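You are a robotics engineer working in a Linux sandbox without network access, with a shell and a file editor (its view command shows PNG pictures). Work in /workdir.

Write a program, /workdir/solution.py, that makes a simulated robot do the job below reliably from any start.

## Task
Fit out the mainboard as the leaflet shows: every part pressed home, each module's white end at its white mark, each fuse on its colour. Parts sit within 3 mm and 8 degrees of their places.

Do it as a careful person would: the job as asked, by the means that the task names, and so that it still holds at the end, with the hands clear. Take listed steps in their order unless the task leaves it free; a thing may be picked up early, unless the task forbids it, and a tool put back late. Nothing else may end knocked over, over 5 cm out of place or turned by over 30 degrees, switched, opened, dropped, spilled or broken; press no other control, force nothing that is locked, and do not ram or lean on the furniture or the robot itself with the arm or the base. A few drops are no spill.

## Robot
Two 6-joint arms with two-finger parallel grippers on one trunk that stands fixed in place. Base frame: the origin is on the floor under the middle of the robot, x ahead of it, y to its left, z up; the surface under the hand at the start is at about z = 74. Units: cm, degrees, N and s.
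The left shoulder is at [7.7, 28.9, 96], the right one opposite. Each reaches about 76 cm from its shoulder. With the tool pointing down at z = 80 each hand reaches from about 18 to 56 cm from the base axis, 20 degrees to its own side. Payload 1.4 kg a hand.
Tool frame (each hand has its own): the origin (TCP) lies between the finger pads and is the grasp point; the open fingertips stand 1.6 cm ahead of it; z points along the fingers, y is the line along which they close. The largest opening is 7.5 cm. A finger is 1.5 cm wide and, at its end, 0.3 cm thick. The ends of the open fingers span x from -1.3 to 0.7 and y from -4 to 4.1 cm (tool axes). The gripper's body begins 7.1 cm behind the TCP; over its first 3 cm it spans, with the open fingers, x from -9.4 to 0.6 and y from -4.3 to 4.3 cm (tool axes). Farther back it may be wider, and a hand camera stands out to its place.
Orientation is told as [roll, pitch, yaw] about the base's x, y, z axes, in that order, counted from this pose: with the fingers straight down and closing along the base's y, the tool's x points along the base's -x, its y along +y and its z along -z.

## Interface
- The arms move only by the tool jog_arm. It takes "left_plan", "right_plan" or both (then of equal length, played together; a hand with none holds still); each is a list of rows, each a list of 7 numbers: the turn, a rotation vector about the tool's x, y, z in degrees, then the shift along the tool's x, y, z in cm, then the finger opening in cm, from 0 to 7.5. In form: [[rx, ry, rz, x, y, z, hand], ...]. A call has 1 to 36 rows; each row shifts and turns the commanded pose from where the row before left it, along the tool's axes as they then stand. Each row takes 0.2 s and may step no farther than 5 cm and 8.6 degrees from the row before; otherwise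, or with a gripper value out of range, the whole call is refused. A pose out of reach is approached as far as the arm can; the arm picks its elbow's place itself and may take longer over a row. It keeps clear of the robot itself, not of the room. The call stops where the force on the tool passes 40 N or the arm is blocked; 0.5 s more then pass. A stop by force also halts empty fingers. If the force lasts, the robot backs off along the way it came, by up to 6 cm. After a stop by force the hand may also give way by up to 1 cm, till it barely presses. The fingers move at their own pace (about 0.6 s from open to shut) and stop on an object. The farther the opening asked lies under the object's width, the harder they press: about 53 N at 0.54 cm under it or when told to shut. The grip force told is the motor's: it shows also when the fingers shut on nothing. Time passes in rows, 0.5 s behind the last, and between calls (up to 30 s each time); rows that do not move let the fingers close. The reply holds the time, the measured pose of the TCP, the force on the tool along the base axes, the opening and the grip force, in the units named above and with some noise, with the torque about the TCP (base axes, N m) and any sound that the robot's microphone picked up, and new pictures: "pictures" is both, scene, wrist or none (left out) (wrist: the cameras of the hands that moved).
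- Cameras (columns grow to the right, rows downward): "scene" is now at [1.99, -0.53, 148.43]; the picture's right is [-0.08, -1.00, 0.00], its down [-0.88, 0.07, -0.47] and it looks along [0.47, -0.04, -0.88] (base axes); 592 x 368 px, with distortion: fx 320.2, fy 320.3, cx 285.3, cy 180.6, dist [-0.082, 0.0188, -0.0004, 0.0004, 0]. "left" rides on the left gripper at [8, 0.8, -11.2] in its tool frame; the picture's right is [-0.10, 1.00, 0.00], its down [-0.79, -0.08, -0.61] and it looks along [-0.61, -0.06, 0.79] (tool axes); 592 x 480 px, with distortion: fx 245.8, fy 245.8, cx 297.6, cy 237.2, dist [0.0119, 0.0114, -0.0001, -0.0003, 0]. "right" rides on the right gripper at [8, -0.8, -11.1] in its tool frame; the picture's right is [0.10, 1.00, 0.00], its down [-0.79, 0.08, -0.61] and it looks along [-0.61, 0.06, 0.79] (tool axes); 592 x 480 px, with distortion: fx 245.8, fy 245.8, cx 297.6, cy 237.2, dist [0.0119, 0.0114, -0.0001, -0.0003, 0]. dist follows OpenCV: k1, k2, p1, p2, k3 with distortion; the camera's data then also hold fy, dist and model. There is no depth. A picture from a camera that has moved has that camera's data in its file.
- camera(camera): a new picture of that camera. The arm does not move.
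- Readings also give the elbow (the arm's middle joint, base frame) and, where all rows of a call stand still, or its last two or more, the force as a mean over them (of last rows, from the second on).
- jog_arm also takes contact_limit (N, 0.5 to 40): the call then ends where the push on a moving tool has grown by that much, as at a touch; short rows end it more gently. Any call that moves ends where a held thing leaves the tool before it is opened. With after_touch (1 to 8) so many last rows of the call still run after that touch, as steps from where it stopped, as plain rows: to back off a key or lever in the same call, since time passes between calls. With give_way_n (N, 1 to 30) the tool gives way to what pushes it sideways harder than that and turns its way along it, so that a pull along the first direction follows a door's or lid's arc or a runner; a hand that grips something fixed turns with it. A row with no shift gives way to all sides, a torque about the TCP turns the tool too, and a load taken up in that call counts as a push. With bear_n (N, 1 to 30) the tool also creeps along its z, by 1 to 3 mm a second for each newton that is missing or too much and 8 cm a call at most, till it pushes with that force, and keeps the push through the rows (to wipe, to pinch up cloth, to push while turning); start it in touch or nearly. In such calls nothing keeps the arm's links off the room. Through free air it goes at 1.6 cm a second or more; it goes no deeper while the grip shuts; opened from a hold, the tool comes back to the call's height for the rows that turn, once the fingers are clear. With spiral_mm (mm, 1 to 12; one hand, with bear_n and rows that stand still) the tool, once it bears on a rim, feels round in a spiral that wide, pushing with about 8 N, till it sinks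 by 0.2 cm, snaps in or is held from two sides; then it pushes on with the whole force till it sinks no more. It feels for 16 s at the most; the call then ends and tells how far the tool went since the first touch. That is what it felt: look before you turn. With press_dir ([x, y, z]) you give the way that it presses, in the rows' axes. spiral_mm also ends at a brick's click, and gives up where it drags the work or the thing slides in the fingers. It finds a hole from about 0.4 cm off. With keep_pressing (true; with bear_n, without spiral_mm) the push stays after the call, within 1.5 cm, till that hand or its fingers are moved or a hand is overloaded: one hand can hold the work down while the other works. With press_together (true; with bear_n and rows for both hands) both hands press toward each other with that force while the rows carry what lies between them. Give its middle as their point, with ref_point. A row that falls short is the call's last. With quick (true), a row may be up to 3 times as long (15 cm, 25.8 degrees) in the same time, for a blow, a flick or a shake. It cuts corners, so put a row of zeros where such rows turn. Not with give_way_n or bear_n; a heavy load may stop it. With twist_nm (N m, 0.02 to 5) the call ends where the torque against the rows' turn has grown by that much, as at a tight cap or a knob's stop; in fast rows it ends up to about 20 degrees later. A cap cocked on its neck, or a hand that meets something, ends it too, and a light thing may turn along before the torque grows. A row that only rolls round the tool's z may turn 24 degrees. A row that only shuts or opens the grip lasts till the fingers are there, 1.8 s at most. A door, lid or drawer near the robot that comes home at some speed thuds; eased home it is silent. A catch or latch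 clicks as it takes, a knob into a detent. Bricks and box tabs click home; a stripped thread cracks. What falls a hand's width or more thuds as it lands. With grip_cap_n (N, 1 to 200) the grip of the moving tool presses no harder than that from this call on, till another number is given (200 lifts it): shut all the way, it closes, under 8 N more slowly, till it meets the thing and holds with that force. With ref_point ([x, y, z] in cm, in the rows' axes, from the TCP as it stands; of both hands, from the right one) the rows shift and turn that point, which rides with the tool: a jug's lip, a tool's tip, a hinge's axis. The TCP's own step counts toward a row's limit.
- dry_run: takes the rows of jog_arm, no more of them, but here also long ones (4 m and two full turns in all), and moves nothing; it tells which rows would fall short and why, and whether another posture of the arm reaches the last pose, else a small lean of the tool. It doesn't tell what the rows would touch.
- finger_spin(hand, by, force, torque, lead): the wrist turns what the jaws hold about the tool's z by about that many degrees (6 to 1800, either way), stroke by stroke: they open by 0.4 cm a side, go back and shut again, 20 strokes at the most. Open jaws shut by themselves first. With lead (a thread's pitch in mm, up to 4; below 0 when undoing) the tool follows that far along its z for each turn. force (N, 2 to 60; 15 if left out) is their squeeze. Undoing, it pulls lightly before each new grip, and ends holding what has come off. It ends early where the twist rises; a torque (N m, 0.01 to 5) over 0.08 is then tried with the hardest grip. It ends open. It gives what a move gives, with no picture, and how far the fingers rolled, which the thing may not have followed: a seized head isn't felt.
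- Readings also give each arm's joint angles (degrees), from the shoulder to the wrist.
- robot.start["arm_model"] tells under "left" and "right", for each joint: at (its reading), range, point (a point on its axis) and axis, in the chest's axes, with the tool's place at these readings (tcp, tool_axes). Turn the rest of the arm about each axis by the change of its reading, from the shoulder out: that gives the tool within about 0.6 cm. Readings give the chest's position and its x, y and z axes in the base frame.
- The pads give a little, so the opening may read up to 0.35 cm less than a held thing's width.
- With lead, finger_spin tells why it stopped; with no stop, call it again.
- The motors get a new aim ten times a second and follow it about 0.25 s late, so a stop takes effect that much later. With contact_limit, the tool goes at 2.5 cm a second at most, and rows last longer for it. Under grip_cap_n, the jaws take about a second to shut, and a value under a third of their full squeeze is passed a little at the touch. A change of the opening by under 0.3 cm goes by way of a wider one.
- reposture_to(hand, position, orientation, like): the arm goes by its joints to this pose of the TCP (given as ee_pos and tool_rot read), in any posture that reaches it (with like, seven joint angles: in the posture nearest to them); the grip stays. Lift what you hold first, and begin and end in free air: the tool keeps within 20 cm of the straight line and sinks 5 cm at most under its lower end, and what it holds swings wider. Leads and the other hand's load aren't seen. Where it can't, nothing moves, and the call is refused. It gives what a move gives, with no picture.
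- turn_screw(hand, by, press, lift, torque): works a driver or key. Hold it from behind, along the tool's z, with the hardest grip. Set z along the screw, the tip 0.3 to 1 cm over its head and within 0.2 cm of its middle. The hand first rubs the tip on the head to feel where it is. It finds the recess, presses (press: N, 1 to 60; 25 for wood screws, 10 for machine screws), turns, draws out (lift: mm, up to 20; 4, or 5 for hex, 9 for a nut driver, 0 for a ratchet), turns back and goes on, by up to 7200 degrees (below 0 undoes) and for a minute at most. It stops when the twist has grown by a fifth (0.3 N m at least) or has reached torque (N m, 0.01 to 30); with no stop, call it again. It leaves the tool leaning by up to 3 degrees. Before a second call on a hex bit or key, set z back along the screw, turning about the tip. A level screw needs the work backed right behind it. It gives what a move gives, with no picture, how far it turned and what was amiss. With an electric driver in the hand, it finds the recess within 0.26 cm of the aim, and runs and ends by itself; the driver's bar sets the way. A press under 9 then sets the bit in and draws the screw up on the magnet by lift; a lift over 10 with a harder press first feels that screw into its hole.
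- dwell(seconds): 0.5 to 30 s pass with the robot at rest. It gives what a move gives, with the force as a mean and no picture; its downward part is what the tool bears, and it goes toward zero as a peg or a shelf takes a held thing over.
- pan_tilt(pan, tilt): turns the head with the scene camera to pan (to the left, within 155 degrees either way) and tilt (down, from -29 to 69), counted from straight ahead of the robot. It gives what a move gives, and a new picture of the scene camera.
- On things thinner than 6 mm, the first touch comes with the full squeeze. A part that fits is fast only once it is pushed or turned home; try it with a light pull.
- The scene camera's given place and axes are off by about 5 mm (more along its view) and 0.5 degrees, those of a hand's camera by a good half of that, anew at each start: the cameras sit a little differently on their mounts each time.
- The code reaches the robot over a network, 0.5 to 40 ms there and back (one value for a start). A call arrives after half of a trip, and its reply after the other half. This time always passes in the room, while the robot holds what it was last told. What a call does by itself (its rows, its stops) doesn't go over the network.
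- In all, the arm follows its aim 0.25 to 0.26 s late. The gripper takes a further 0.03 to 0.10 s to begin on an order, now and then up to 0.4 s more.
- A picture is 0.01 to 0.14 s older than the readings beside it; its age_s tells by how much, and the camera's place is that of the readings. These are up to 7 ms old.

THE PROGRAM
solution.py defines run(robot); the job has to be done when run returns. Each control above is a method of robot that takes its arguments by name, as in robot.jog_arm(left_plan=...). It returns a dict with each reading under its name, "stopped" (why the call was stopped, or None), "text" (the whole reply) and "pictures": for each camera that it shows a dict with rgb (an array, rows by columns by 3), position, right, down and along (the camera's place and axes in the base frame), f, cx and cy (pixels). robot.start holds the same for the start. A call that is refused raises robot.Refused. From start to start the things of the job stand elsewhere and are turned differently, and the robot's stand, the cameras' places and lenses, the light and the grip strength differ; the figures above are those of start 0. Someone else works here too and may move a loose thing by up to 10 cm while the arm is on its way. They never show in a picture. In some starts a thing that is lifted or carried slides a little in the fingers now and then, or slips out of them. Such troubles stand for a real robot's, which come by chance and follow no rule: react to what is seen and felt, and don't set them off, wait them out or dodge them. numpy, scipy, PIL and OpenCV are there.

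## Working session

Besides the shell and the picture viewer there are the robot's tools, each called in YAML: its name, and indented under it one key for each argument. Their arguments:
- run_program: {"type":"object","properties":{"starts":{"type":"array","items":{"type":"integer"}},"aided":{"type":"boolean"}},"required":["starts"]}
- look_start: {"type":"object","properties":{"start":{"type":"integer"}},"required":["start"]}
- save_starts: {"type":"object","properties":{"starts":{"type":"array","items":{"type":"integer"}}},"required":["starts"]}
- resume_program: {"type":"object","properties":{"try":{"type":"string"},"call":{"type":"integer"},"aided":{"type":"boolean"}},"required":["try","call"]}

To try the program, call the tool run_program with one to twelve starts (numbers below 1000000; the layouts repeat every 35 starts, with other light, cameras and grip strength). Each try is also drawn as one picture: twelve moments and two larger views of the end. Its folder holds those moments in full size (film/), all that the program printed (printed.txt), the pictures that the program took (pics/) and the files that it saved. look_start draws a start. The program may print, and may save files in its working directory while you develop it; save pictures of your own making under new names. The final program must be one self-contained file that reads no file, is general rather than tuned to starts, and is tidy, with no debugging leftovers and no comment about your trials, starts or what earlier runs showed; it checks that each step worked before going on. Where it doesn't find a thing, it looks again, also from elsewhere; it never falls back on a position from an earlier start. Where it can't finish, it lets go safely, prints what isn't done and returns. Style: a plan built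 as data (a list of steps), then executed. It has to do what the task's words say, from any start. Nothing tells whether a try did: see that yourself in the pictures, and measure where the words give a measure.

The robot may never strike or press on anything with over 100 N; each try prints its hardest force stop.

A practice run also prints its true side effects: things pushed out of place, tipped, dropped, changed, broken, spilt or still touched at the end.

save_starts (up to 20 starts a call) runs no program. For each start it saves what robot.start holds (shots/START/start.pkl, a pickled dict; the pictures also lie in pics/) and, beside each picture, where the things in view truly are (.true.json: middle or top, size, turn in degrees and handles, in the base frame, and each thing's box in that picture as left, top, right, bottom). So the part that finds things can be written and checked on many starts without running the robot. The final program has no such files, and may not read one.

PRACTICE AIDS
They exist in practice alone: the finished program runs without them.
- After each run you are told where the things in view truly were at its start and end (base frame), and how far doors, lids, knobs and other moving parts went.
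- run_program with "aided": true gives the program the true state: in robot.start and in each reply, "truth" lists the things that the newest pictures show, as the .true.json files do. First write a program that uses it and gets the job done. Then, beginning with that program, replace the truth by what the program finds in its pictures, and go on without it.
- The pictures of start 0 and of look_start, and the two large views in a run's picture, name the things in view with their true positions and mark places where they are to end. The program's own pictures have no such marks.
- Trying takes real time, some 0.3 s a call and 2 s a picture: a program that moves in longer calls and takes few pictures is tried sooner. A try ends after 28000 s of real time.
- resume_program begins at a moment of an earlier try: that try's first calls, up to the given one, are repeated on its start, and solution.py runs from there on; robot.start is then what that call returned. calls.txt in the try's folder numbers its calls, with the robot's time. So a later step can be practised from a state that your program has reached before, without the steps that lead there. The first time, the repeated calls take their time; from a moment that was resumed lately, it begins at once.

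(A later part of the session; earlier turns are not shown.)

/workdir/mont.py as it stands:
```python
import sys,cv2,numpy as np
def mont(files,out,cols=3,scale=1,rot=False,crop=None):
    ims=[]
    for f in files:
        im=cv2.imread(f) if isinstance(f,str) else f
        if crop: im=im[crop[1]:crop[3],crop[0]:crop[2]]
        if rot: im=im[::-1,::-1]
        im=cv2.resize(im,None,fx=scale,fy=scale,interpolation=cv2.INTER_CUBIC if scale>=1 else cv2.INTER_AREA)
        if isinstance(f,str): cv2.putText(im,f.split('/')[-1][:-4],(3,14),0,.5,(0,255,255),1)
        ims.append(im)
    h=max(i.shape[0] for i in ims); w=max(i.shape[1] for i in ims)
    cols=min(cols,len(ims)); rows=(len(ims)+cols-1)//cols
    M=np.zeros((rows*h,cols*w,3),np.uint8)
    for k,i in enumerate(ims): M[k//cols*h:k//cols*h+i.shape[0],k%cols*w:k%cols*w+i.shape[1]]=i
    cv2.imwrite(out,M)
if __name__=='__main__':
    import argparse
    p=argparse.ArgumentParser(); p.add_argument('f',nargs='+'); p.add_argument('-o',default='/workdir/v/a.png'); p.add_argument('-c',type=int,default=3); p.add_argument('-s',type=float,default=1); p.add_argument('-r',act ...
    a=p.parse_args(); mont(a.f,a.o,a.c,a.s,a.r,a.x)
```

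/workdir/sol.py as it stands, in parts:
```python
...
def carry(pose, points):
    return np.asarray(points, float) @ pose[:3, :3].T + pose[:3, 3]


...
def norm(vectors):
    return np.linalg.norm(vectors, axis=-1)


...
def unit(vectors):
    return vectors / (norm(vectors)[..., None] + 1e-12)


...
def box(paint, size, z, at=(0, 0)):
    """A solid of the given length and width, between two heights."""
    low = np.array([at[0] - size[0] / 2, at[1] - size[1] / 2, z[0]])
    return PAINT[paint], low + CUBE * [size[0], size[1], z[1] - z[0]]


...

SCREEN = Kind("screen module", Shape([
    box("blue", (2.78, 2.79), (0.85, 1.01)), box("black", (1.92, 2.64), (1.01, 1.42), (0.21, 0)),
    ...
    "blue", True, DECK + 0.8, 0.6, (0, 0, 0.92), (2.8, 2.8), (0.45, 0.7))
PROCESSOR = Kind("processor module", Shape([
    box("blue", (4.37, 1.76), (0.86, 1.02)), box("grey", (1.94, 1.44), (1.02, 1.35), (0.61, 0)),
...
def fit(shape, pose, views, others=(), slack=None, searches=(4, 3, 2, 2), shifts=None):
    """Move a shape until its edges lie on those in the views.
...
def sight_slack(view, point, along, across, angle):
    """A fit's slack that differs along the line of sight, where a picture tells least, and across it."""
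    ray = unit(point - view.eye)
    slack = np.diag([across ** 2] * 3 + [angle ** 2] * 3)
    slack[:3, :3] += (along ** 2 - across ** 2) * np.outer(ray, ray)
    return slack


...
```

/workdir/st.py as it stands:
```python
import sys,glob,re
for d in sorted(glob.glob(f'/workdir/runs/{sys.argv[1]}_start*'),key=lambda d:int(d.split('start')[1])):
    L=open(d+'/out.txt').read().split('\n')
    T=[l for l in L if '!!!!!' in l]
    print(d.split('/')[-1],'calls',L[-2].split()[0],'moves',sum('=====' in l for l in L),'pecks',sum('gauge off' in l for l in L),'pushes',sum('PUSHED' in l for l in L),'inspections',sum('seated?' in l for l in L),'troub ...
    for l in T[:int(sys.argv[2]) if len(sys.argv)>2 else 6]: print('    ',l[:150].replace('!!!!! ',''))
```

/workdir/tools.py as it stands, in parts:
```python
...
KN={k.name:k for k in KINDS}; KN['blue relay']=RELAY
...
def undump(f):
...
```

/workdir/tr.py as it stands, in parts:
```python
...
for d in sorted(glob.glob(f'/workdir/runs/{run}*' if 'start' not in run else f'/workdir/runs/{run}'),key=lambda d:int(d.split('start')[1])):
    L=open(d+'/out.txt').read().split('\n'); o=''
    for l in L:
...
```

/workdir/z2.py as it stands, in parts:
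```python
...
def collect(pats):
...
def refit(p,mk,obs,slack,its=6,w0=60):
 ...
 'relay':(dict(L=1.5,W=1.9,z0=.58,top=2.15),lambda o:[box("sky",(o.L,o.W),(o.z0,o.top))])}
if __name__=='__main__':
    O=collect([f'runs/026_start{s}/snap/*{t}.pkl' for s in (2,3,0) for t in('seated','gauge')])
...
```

View /workdir/v/a.png

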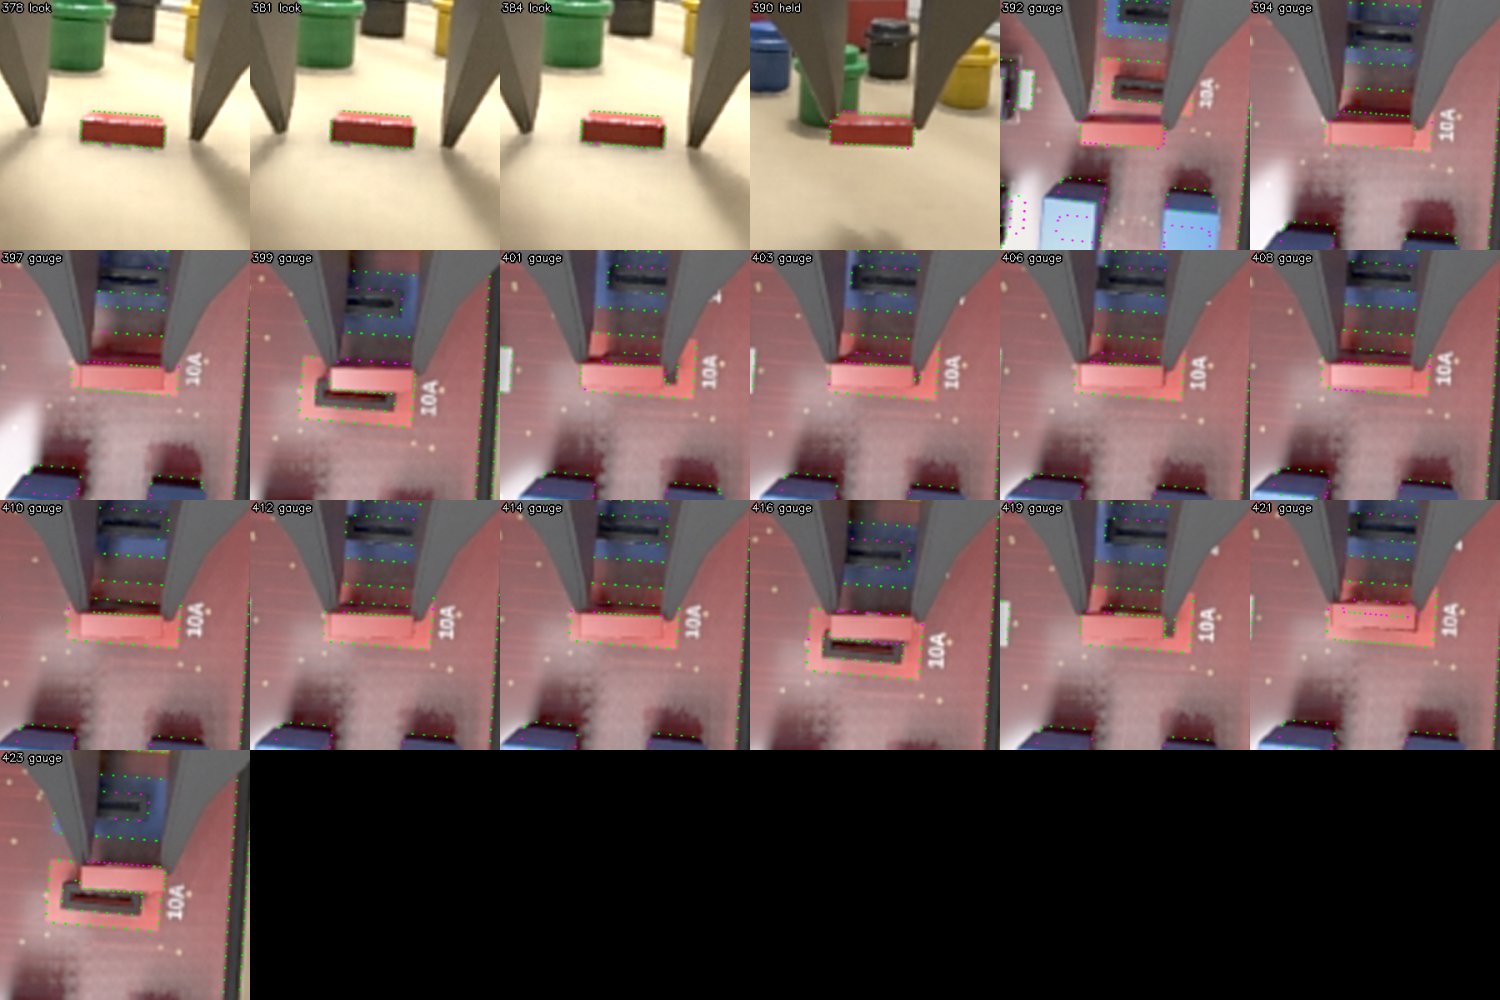

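```bash
cd /workdir && cat > z8.py <<'E'
from tools import *
import glob,re,collections
def episodes(pat='runs/031_start*'):
    for d in sorted(glob.glob(pat)):
        L=open(d+'/out.txt').read().split('\n'); st=[i for i,l in enumerate(L) if '=====' in l]+[len(L)]
        for a,b in zip(st,st[1:]):
            B=L[a:b]; num=lambda l:int(l[1:l.index(']')])
            S=[i for i,l in enumerate(B) if 'seated?' in l]
            if not S or any('!!!' in l for l in B): continue
            Pn=[num(l) for l in B[:S[0]] if 'PUSHED' in l]
            if not Pn: continue
            lo=num(B[0]); fs=[f for f in sorted(glob.glob(d+'/snap/*.pkl')) if lo<int(f.split('/')[-1][:4])<=Pn[-1]]
            yield d,lo,fs,len(S)
if __name__=='__main__':
    A=collections.defaultdict(list)
    for d,lo,fs,ns in episodes():
        name,v,tool,gap,pose,others,seat=undump([f for f in fs if 'gauge' in f][-1]); k=KN[name]; B=others[0][1]
        c=carry(pose,k.shape.middle); ray=unit(c-v.eye); true=carry(B@seat,k.shape.middle); dist=(true-v.eye)@ray; est=norm(c-v.eye)
        r=[est-dist]
        for t in('look','held','gauge'):
            f=[f for f in fs if t in f]; f=f[-1] if t=='look' else f[0]
            name,v,tool,gap,pose,others=undump(f)[:6]; others=[tuple(o) for o in others]; c=carry(pose,k.shape.middle)
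            ft=fit(k.shape,pose,[v],others,sight_slack(v,c,1.5,.3,1),(3,2,2,2,2)); r.append(norm(carry(ft.pose,k.shape.middle)-v.eye)-dist)
        if ns==1 or name not in('processor module','screen module'): A[name].append(r)
    for n,a in A.items():
        a=np.array(a); print(n,len(a),'est/look/held/gauge mean',a.mean(0),'sd',a.std(0))
E
python3 z8.py
```

```text
screen module 6 est/look/held/gauge mean [-0.02  0.04 -0.03 -0.12] sd [0.13 0.12 0.14 0.11]
driver module 30 est/look/held/gauge mean [-0.14 -0.12 -0.16 -0.18] sd [0.07 0.08 0.06 0.1 ]
relay 10 est/look/held/gauge mean [ 0.27  0.32  0.29 -0.  ] sd [0.12 0.12 0.26 0.23]
red fuse 4 est/look/held/gauge mean [0.02 0.   0.1  0.3 ] sd [0.09 0.18 0.12 0.4 ]
blue fuse 4 est/look/held/gauge mean [-0.05 -0.02 -0.11  0.39] sd [0.09 0.13 0.13 0.48]
yellow fuse 2 est/look/held/gauge mean [-0.23 -0.1   0.08 -0.09] sd [0.05 0.12 0.17 0.11]
terminal plug 10 est/look/held/gauge mean [0.1  0.1  0.1  0.16] sd [0.1  0.08 0.16 0.18]
processor module 3 est/look/held/gauge mean [-0.13 -0.09 -0.14 -0.18] sd [0.1  0.14 0.11 0.03]
```

```bash
cd /workdir && cat > z9.py <<'E'
from z2 import *
O=collect([f'runs/031_start{s}/snap/*{t}.pkl' for s in (0,3) for t in('seated','gauge')])
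M2={'relay':(dict(L=1.52,W=1.9,z0=.65,top=2.2),lambda o:[box("sky",(o.L,o.W),(o.z0,o.top))]),
 'terminal plug':(dict(L=1.27,W=2.1,z0=.83,top=2.0),lambda o:[box("green",(o.L,o.W),(o.z0,o.top))]),
 'yellow fuse':(dict(L=1.9,W=.6,z1=1.7,top=1.9,l=1.82,w=.42,z0=.63),lambda o:[box("yellow",(o.L,o.W),(o.z1,o.top)),box("yellow",(o.l,o.w),(o.z0,o.z1))]),
 'blue fuse':(dict(L=1.9,W=.6,z1=1.7,top=1.9,l=1.82,w=.42,z0=.63),lambda o:[box("blue",(o.L,o.W),(o.z1,o.top)),box("blue",(o.l,o.w),(o.z0,o.z1))])}
for n,(p,mk) in M2.items():
    obs=O[n]; obs=obs[::max(1,len(obs)//90)]
    print(n); refit(p,mk,obs,[.04,.04,.02,.5,.5,1] if 'fuse' not in n else [.06,.06,.02,2,.5,1])
E
python3 z9.py
```

```text
relay
128 share 0.64 bias 0.19
128 share 0.83 bias 0.01
{'L': (1.484, 0.003), 'W': (1.882, 0.005), 'z0': (0.673, 0.012), 'top': (2.2, 0.01)}
terminal plug
95 share 0.61 bias -0.1
95 share 0.81 bias -0.04
{'L': (1.238, 0.008), 'W': (2.069, 0.005), 'z0': (0.853, 0.099), 'top': (2.012, 0.007)}
yellow fuse
18 share 0.48 bias 0.04
18 share 0.87 bias -0.04
{'L': (1.885, 0.019), 'W': (0.562, 0.02), 'z1': (1.759, 0.025), 'top': (1.955, 0.02), 'l': (1.737, 0.016), 'w': (0.451, 0.017), 'z0': (0.728, 0.021)}
blue fuse
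28 share 0.77 bias 0.03
28 share 0.9 bias -0.01
{'L': (1.886, 0.015), 'W': (0.542, 0.015), 'z1': (1.833, 0.045), 'top': (1.944, 0.018), 'l': (1.75, 0.02), 'w': (0.452, 0.022), 'z0': (0.688, 0.021)}
```

```bash
cd /workdir && for s in 0 2 3 11 17 22; do python3 - <<E
import re,os,time,glob
L=open('runs/031_start$s/log.txt').read().split('\n')
import collections
T=collections.defaultdict(lambda:[0,0])
for l in L:
    m=re.search(r' t (\S+) ([\d.]+)s',l)
    if m: k='cam' if ' camera ' in l else 'jog'; T[k][0]+=1; T[k][1]+=round(float(m.group(2)))
f=sorted(glob.glob('runs/031_start$s/snap/*.pkl'))
print($s,dict(T),[time.strftime('%H:%M',time.gmtime(os.path.getmtime(x))) for x in (f[0],f[-1],'runs/031_start$s/out.txt')])
E
done; free -m | head -2; python3 st.py 031 30 | cut -c1-140 | grep -v "enter its"
```

```text
0 {'jog': [508, 2100], 'cam': [385, 446]} ['01:33', '02:15', '02:15']
2 {'jog': [505, 2094], 'cam': [389, 447]} ['01:33', '02:16', '02:16']
3 {'jog': [442, 1859], 'cam': [293, 346]} ['01:32', '02:08', '02:08']
11 {'jog': [651, 2527], 'cam': [494, 553]} ['01:33', '02:27', '02:27']
17 {'jog': [386, 1649], 'cam': [311, 405]} ['01:34', '02:12', '02:12']
22 {'jog': [539, 1730], 'cam': [355, 402]} ['01:33', '02:11', '02:11']
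               total        used        free      shared  buff/cache   available
Mem:            3984         360        3283          13         581        3624
031_start0 calls [892] moves 29 pecks 129 pushes 35 inspections 21 troubles 7
     [544] blue fuse the blue fuse is not between the fingers
     [561] blue fuse the blue fuse is not between the fingers
     [646] blue fuse the blue fuse is no longer where it was
     [786] terminal plug 3 the terminal plug is no longer where it was
031_start2 calls [893] moves 25 pecks 116 pushes 42 inspections 13 troubles 6
     [78] processor module the processor module is no longer where it was
     [879] yellow fuse the yellow fuse is not between the fingers
     [893] yellow fuse the yellow fuse is no longer where it was
031_start3 calls [734] moves 26 pecks 82 pushes 20 inspections 24 troubles 1
031_start11 calls [1144] moves 43 pecks 168 pushes 59 inspections 12 troubles 17
     [530] red fuse the red fuse is not between the fingers
     [547] red fuse the red fuse is not between the fingers
     [564] red fuse the red fuse is not between the fingers
     [581] red fuse the red fuse is not between the fingers
     [598] red fuse the red fuse is not between the fingers
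     [615] red fuse the red fuse is not between the fingers
     [634] red fuse the red fuse is not between the fingers
     [653] red fuse the red fuse is not between the fingers
     [670] red fuse the red fuse is not between the fingers
     [687] red fuse the red fuse is not between the fingers
     [1082] yellow fuse the yellow fuse is not in the hand
     [1144] yellow fuse the yellow fuse is not in the hand
031_start17 calls [693] moves 21 pecks 58 pushes 22 inspections 17 troubles 7
     [372] relay 2 the relay is not in its socket
     [438] relay 2 the relay is not in its socket
     [451] relay 2 the relay is no longer where it was
     [503] relay 2 the relay is not in its socket
     [536] relay 2 the relay is not in its socket
     [611] relay 2 the left hand fell short
031_start22 calls [894] moves 29 pecks 118 pushes 32 inspections 12 troubles 16
     [400] sits wrongly [ 0.09 -0.49 -0.09  2.02 -1.52  1.33]
     [596] red fuse the red fuse is not in the hand
     [616] red fuse the left hand cannot reach that far
     [634] red fuse the left hand cannot reach that far
     [660] red fuse the left hand cannot reach that far
     [678] red fuse the left hand cannot reach that far
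     [698] red fuse the left hand cannot reach that far
     [720] red fuse the left hand cannot reach that far
     [740] red fuse the left hand cannot reach that far
     [757] red fuse the left hand cannot reach that far
     [789] red fuse the left hand cannot reach that far
     [892] red fuse the red fuse is not in its socket
```

```bash
cd /workdir && wc -l src/*.py && cat src/s1_geom.py src/s2_shapes.py
```

```text
   93 src/s1_geom.py
  181 src/s2_shapes.py
  402 src/s3_vision.py
  282 src/s4_arm.py
  177 src/s5_plan.py
  265 src/s6_bench.py
  434 src/s7_job.py
 1834 total
"""Fit out the mainboard as its leaflet shows.

The hand cameras find the board and the loose parts by matching box models to the pictures, and
the board doubles as the target on which the arms' joint errors are measured.  Each part is picked
up, set down and gripped anew if no single grip serves both the table and the socket, lined up over
its socket by sight, pressed home and checked.  Lengths are in cm; poses are 4 x 4 matrices.
"""
import itertools
from contextlib import suppress
from dataclasses import dataclass
from functools import cached_property

import cv2
import numpy as np
from scipy.linalg import block_diag
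from scipy.ndimage import maximum_filter1d
from scipy.optimize import least_squares
from scipy.spatial import ConvexHull
from scipy.spatial.transform import Rotation
import sys; sys.path.insert(0, '/workdir'); from dbg import P, Rec, snap, dump, true_near, LAST; G = globals()  #D

# ------------------------------------------------------------------------------------- geometry

X, Y, Z = np.eye(3)
TOOL_DOWN = np.diag([-1.0, 1.0, -1.0])
TABLE = 74.0


def turn(vector):
    """The rotation matrix of a rotation vector given in degrees."""
    return cv2.Rodrigues(np.radians(np.asarray(vector, float)))[0]


def turn_of(matrix):
    """The rotation vector, in degrees, of a rotation matrix."""
    return Rotation.from_matrix(matrix[:3, :3]).as_rotvec(degrees=True)


def frame(position=(0, 0, 0), rotation=np.eye(3)):
    pose = np.eye(4)
    pose[:3, :3], pose[:3, 3] = rotation, position
    return pose


def inverse(pose):
    return frame(-pose[:3, 3] @ pose[:3, :3], pose[:3, :3].T)


def carry(pose, points):
    return np.asarray(points, float) @ pose[:3, :3].T + pose[:3, 3]


def carry_all(poses, points):
    """The same points under each of a stack of poses."""
    return points @ poses[:, :3, :3].transpose(0, 2, 1) + poses[:, None, :3, 3]


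def shifted(pose, shift):
    return frame(shift) @ pose


def nudge(twist):
    """The pose of a small shift (cm) and turn (degrees), six numbers in all."""
    return frame(twist[:3], turn(twist[3:6]))


def twist_between(a, b):
    """The shift and the turn, along the base's axes, that lead from pose a to pose b."""
    return np.r_[b[:3, 3] - a[:3, 3], turn_of(b[:3, :3] @ a[:3, :3].T)]


def displaced(pose, twist):
    """A pose after a shift and a turn along the base's axes."""
    return frame(pose[:3, 3] + twist[:3], turn(twist[3:]) @ pose[:3, :3])


def norm(vectors):
    return np.linalg.norm(vectors, axis=-1)


def within(twist, shift, angle):
    return norm(twist[:3]) < shift and norm(twist[3:]) < angle


def unit(vectors):
    return vectors / (norm(vectors)[..., None] + 1e-12)


def squared_up(matrix):
    left, _, right = np.linalg.svd(matrix)
    return left @ right


# --------------------------------------------------------------------------------------- shapes

PALETTE = {
    "table": (185, 160, 120), "black": (27, 25, 24), "finger": (48, 45, 42), "grey": (82, 82, 82),
    "white": (200, 196, 188), "pin": (105, 88, 58), "pcb": (105, 32, 38), "red": (185, 42, 38),
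    "yellow": (190, 148, 25), "green": (58, 132, 70), "blue": (34, 62, 138), "sky": (62, 122, 190),
    "purple": (58, 32, 76),
}
PAINT = {name: number for number, name in enumerate(PALETTE)}
COLOURS = np.array(list(PALETTE.values()), float)

CUBE = np.array(list(itertools.product((0, 1), repeat=3)))
CUBE_FACES = [(0, 1, 3, 2), (4, 6, 7, 5), (0, 4, 5, 1), (2, 3, 7, 6), (0, 2, 6, 4), (1, 5, 7, 3)]
CUBE_EDGES = [(a, a | bit) for bit in (4, 2, 1) for a in range(8) if not a & bit]


def box(paint, size, z, at=(0, 0)):
    """A solid of the given length and width, between two heights."""
    low = np.array([at[0] - size[0] / 2, at[1] - size[1] / 2, z[0]])
    return PAINT[paint], low + CUBE * [size[0], size[1], z[1] - z[0]]


def pair(paint, size, z, spacing, at=(0, 0)):
    return [box(paint, size, z, (at[0], at[1] + side * spacing / 2)) for side in (-1, 1)]


class Shape:
    """A rigid thing made of painted six-sided convex solids."""

    def __init__(self, solids, pitch=0.13):
        self.paints = np.array([paint for paint, _ in solids])
        self.corners = np.array([corners for _, corners in solids])
        self.points = self.corners.reshape(-1, 3)
        self.low, self.high = self.points.min(0), self.points.max(0)
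        self.middle, self.radius = (self.low + self.high) / 2, norm(self.high - self.low) / 2
        self.faces = self.corners[:, CUBE_FACES]
        normals = unit(np.cross(self.faces[:, :, 2] - self.faces[:, :, 0], self.faces[:, :, 3] - self.faces[:, :, 1]))
        outward = self.faces.mean(2) - self.corners.mean(1)[:, None]
        self.normals = normals * np.sign((normals * outward).sum(2))[..., None]
        self.offsets = np.einsum("sfk,sck->sfc", self.normals, self.corners).max(2)
        spots, ways = [], []
        for a, b in self.corners[:, CUBE_EDGES].reshape(-1, 2, 3):
            length = norm(b - a)
            if length > 0.09:
                count = max(1, round((length - 0.12) / pitch))
                spots += [a + unit(b - a) * (0.06 + (length - 0.12) * (k + 0.5) / count) for k in range(count)]
                ways += [unit(b - a)] * count
        self.edge_points, self.edge_ways = np.array(spots), np.array(ways)

    def cast(self, eye, rays):
        """How many ray lengths from the eye each ray meets the shape, and on which paint."""
        reach, paint = np.full(len(rays), np.inf), np.zeros(len(rays), int)
        near = norm(np.cross(unit(rays), self.middle - eye)) < self.radius
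        slope = self.normals.transpose(1, 0, 2).astype("f4") @ rays[near].T.astype("f4") + np.float32(1e-12)
        steps = (self.offsets - self.normals @ eye).T[..., None].astype("f4") / slope
        enter = np.where(slope < 0, steps, -np.inf).max(0)
        enter[(enter > np.where(slope > 0, steps, np.inf).min(0)) | (enter < 0)] = np.inf
        reach[near], paint[near] = enter.min(0), self.paints[enter.argmin(0)]
        return reach, paint


# A finger's cross-sections along the tool's z: z, least x, most x, inner y and outer y past half the opening.
FINGER = [(1.6, -0.72, 0.56, 0.0, 0.26), (-1.18, -2.96, 0.63, 0.06, 0.7),
          (-4.0, -5.63, 0.6, 0.27, 1.91), (-6.5, -8.5, 0.6, 0.27, 2.6)]
FINGERTIPS = np.array([[-0.72, 0, 1.6], [0.56, 0, 1.6]])
PALM = Shape([box("finger", (10.6, 15.0), (-11.0, -6.0), (-4.3, 0))], pitch=20)
HAND = Shape([box("finger", (10.0, 9.0), (-11.0, -7.1), (-4.4, 0)), box("finger", (7.0, 7.0), (-19.0, -11.0), (-4.4, 0)),
              box("finger", (2.8, 3.0), (-13.5, -10.3), (8.6, 0)), box("finger", (7.0, 2.0), (-12.8, -11.2), (4.0, 0))], pitch=1.5)
SHELF_EDGE, SHELF_Z = 16.8, (81.5, 85.0)  # the robot's own platform, which juts out over the table


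def fingers(gap, pitch=0.13):
    return Shape([(PAINT["finger"], np.array([[ends[k][1 + i], side * (gap / 2 + ends[k][3 + j]), ends[k][0]]
                                              for i, j, k in CUBE]))
                  for side in (-1, 1) for ends in zip(FINGER, FINGER[1:])], pitch)


# The board's frame lies on the table under its middle: x toward the green sockets, y along their row.
DECK = 1.35
AXES_Y = (8.0, 4.0, 0.0, -4.0, -8.0)
FUSE_Y = {"red": -4.4, "blue": -6.7, "yellow": -9.0}
RELAY_X = (-2.3, -5.6)


def board_solids():
    def strips(length, spacing, at):
        return pair("black", (length, 0.48), (DECK, DECK + 0.78), spacing, at)

    def mark(paint, size, at):
        return box(paint, size, (DECK, DECK + 0.01), at)

    solids = [box("black", (15.55, 22.15), (0, 0.42)), box("pcb", (14.4, 21.0), (DECK - 0.16, DECK)),
              *[box("black", (2.4, 2.4), (0, 0.17), (x, 0)) for x in (-8.8, 8.8)],
              *strips(3.94, 1.55, (-4.0, 8.5)), mark("white", (0.43, 1.22), (-6.5, 8.5)),
              *strips(1.44, 2.2, (-4.2, 4.3)), mark("white", (0.43, 1.22), (-6.0, 4.3))]
    for y in AXES_Y:
        solids += [box("green", (1.23, 2.2), (DECK, DECK + 1.0), (5.55, y)),
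                   *strips(2.24, 1.3, (1.2, y)), mark("white", (0.43, 1.22), (-0.245, y))]
    for x in RELAY_X:
        solids += strips(1.34, 1.2, (x, -0.5))
    for colour, y in FUSE_Y.items():
        solids += [mark(colour, (2.9, 1.6), (-4.0, y)), box("black", (1.94, 0.64), (DECK, DECK + 0.8), (-4.0, y))]
    return solids


BOARD = Shape(board_solids(), pitch=0.3)
RACK_Y = (-3.35, 0.0, 3.35)
RACK = Shape([box("white", (3.12, 9.85), (0.25, 0.4)), *[box("white", (1.94, 0.64), (0.4, 1.19), (0, y)) for y in RACK_Y],
              *[box("black", (1.55, 0.24), (1.19, 1.2), (0, y)) for y in RACK_Y]], pitch=0.25)


@dataclass(eq=False)
class Kind:
    """A sort of part.  Its frame lies under its middle, at the tips of its pins, and is parallel
    to the board's once it is seated; a module's white end is its -x end."""
    name: str
    shape: Shape
    hue: str          # the paint that gives it away
    keyed: bool       # whether it has a white end that must face the mark
    rim: float        # height of its socket's rim over the table
    depth: float      # how far it sinks into the socket
    grip: tuple       # the point to take between the pads
    widths: tuple     # its size along x and y at that point
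    lowest: tuple     # how far down the fingertips reach when they take it upright, across x and across y

    @property
    def reversal(self):
        """The half turn that swaps its ends."""
        return frame(self.grip, turn(Z * 180)) @ frame(-np.array(self.grip))


def fuse(colour):
    return Kind(f"{colour} fuse", Shape([
        box(colour, (1.9, 0.6), (1.7, 1.9)), box(colour, (1.82, 0.42), (0.63, 1.7)),
        *[box("white", (0.51, 0.08), (0, 0.63), (x, 0)) for x in (-0.46, 0.46)]]),
        colour, False, DECK + 0.8, 0.63, (0, 0, 1.6), (1.9, 0.6), (0.75, 0.75))


SCREEN = Kind("screen module", Shape([
    box("blue", (2.78, 2.79), (0.85, 1.01)), box("black", (1.92, 2.64), (1.01, 1.42), (0.21, 0)),
    box("white", (0.43, 1.15), (1.01, 1.15), (-1.13, 0)), *pair("black", (1.25, 0.25), (0.6, 0.85), 2.2),
    *pair("pin", (1.05, 0.1), (0, 0.6), 2.2)]),
    "blue", True, DECK + 0.8, 0.6, (0, 0, 0.92), (2.8, 2.8), (0.45, 0.7))
PROCESSOR = Kind("processor module", Shape([
    box("blue", (4.37, 1.76), (0.86, 1.02)), box("grey", (1.94, 1.44), (1.02, 1.35), (0.61, 0)),
    box("white", (0.8, 0.83), (1.02, 1.4), (-1.83, 0)), *pair("black", (3.74, 0.25), (0.6, 0.86), 1.52),
    *pair("pin", (3.6, 0.1), (0, 0.6), 1.52)]),
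    "blue", True, DECK + 0.8, 0.6, (0, 0, 0.92), (4.4, 1.78), (0.45, 0.7))
DRIVER = Kind("driver module", Shape([
    box("purple", (2.03, 1.54), (0.91, 1.05)), box("blue", (1.25, 1.26), (1.05, 1.32), (0.23, 0)),
    *[box("blue", (1.25, 0.1), (1.32, 2.3), (0.23, 0.29 * k)) for k in range(-2, 3)],
    box("white", (0.45, 0.96), (1.05, 1.23), (-0.76, 0)), *pair("black", (1.96, 0.23), (0.6, 0.91), 1.27),
    *pair("pin", (1.85, 0.1), (0, 0.6), 1.27)]),
    "blue", True, DECK + 0.8, 0.6, (0.2, 0, 1.65), (1.25, 1.25), (1.55, 1.35))
RELAY = Kind("relay", Shape([box("sky", (1.52, 1.9), (0.6, 2.2)), *pair("pin", (1.0, 0.1), (0, 0.6), 1.2)]),
             "sky", False, DECK + 0.8, 0.6, (0, 0, 1.4), (1.5, 1.9), (0.9, 0.9))
PLUG = Kind("terminal plug", Shape([box("green", (1.27, 2.1), (0.83, 2.0)), box("green", (0.9, 1.83), (0, 0.83))]),
            "green", False, DECK + 1.0, 0.83, (0, 0, 1.45), (1.27, 2.1), (1.05, 1.05))
FUSES = {colour: fuse(colour) for colour in FUSE_Y}
KINDS = [SCREEN, PROCESSOR, DRIVER, RELAY, PLUG, *FUSES.values()]
HUES = [("blue", "sky"), ("green",), ("red",), ("yellow",)]


def resting_poses(shape):
    """The poses, over the origin of a level surface, in which a shape lies firmly; upright first."""
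    volumes = np.prod(shape.corners[:, 7] - shape.corners[:, 0], axis=1)
    weight_centre = volumes @ shape.corners.mean(1) / volumes.sum()
    poses = []
    for plane in np.unique(ConvexHull(shape.points).equations.round(5), axis=0):
        rotation = Rotation.align_vectors([-Z], [plane[:3]])[0].as_matrix()
        points = (shape.points - weight_centre) @ rotation.T
        foot = points[points[:, 2] < points[:, 2].min() + 1e-3, :2]
        if -ConvexHull(foot).equations[:, 2].max() > 0.2 * -points[:, 2].min():
            pose = frame(-(rotation @ shape.middle), rotation)
            poses.append(shifted(pose, -Z * carry(pose, shape.points)[:, 2].min()))
    return sorted(poses, key=lambda pose: -pose[2, 2])


RESTS = {kind: resting_poses(kind.shape) for kind in KINDS}
```

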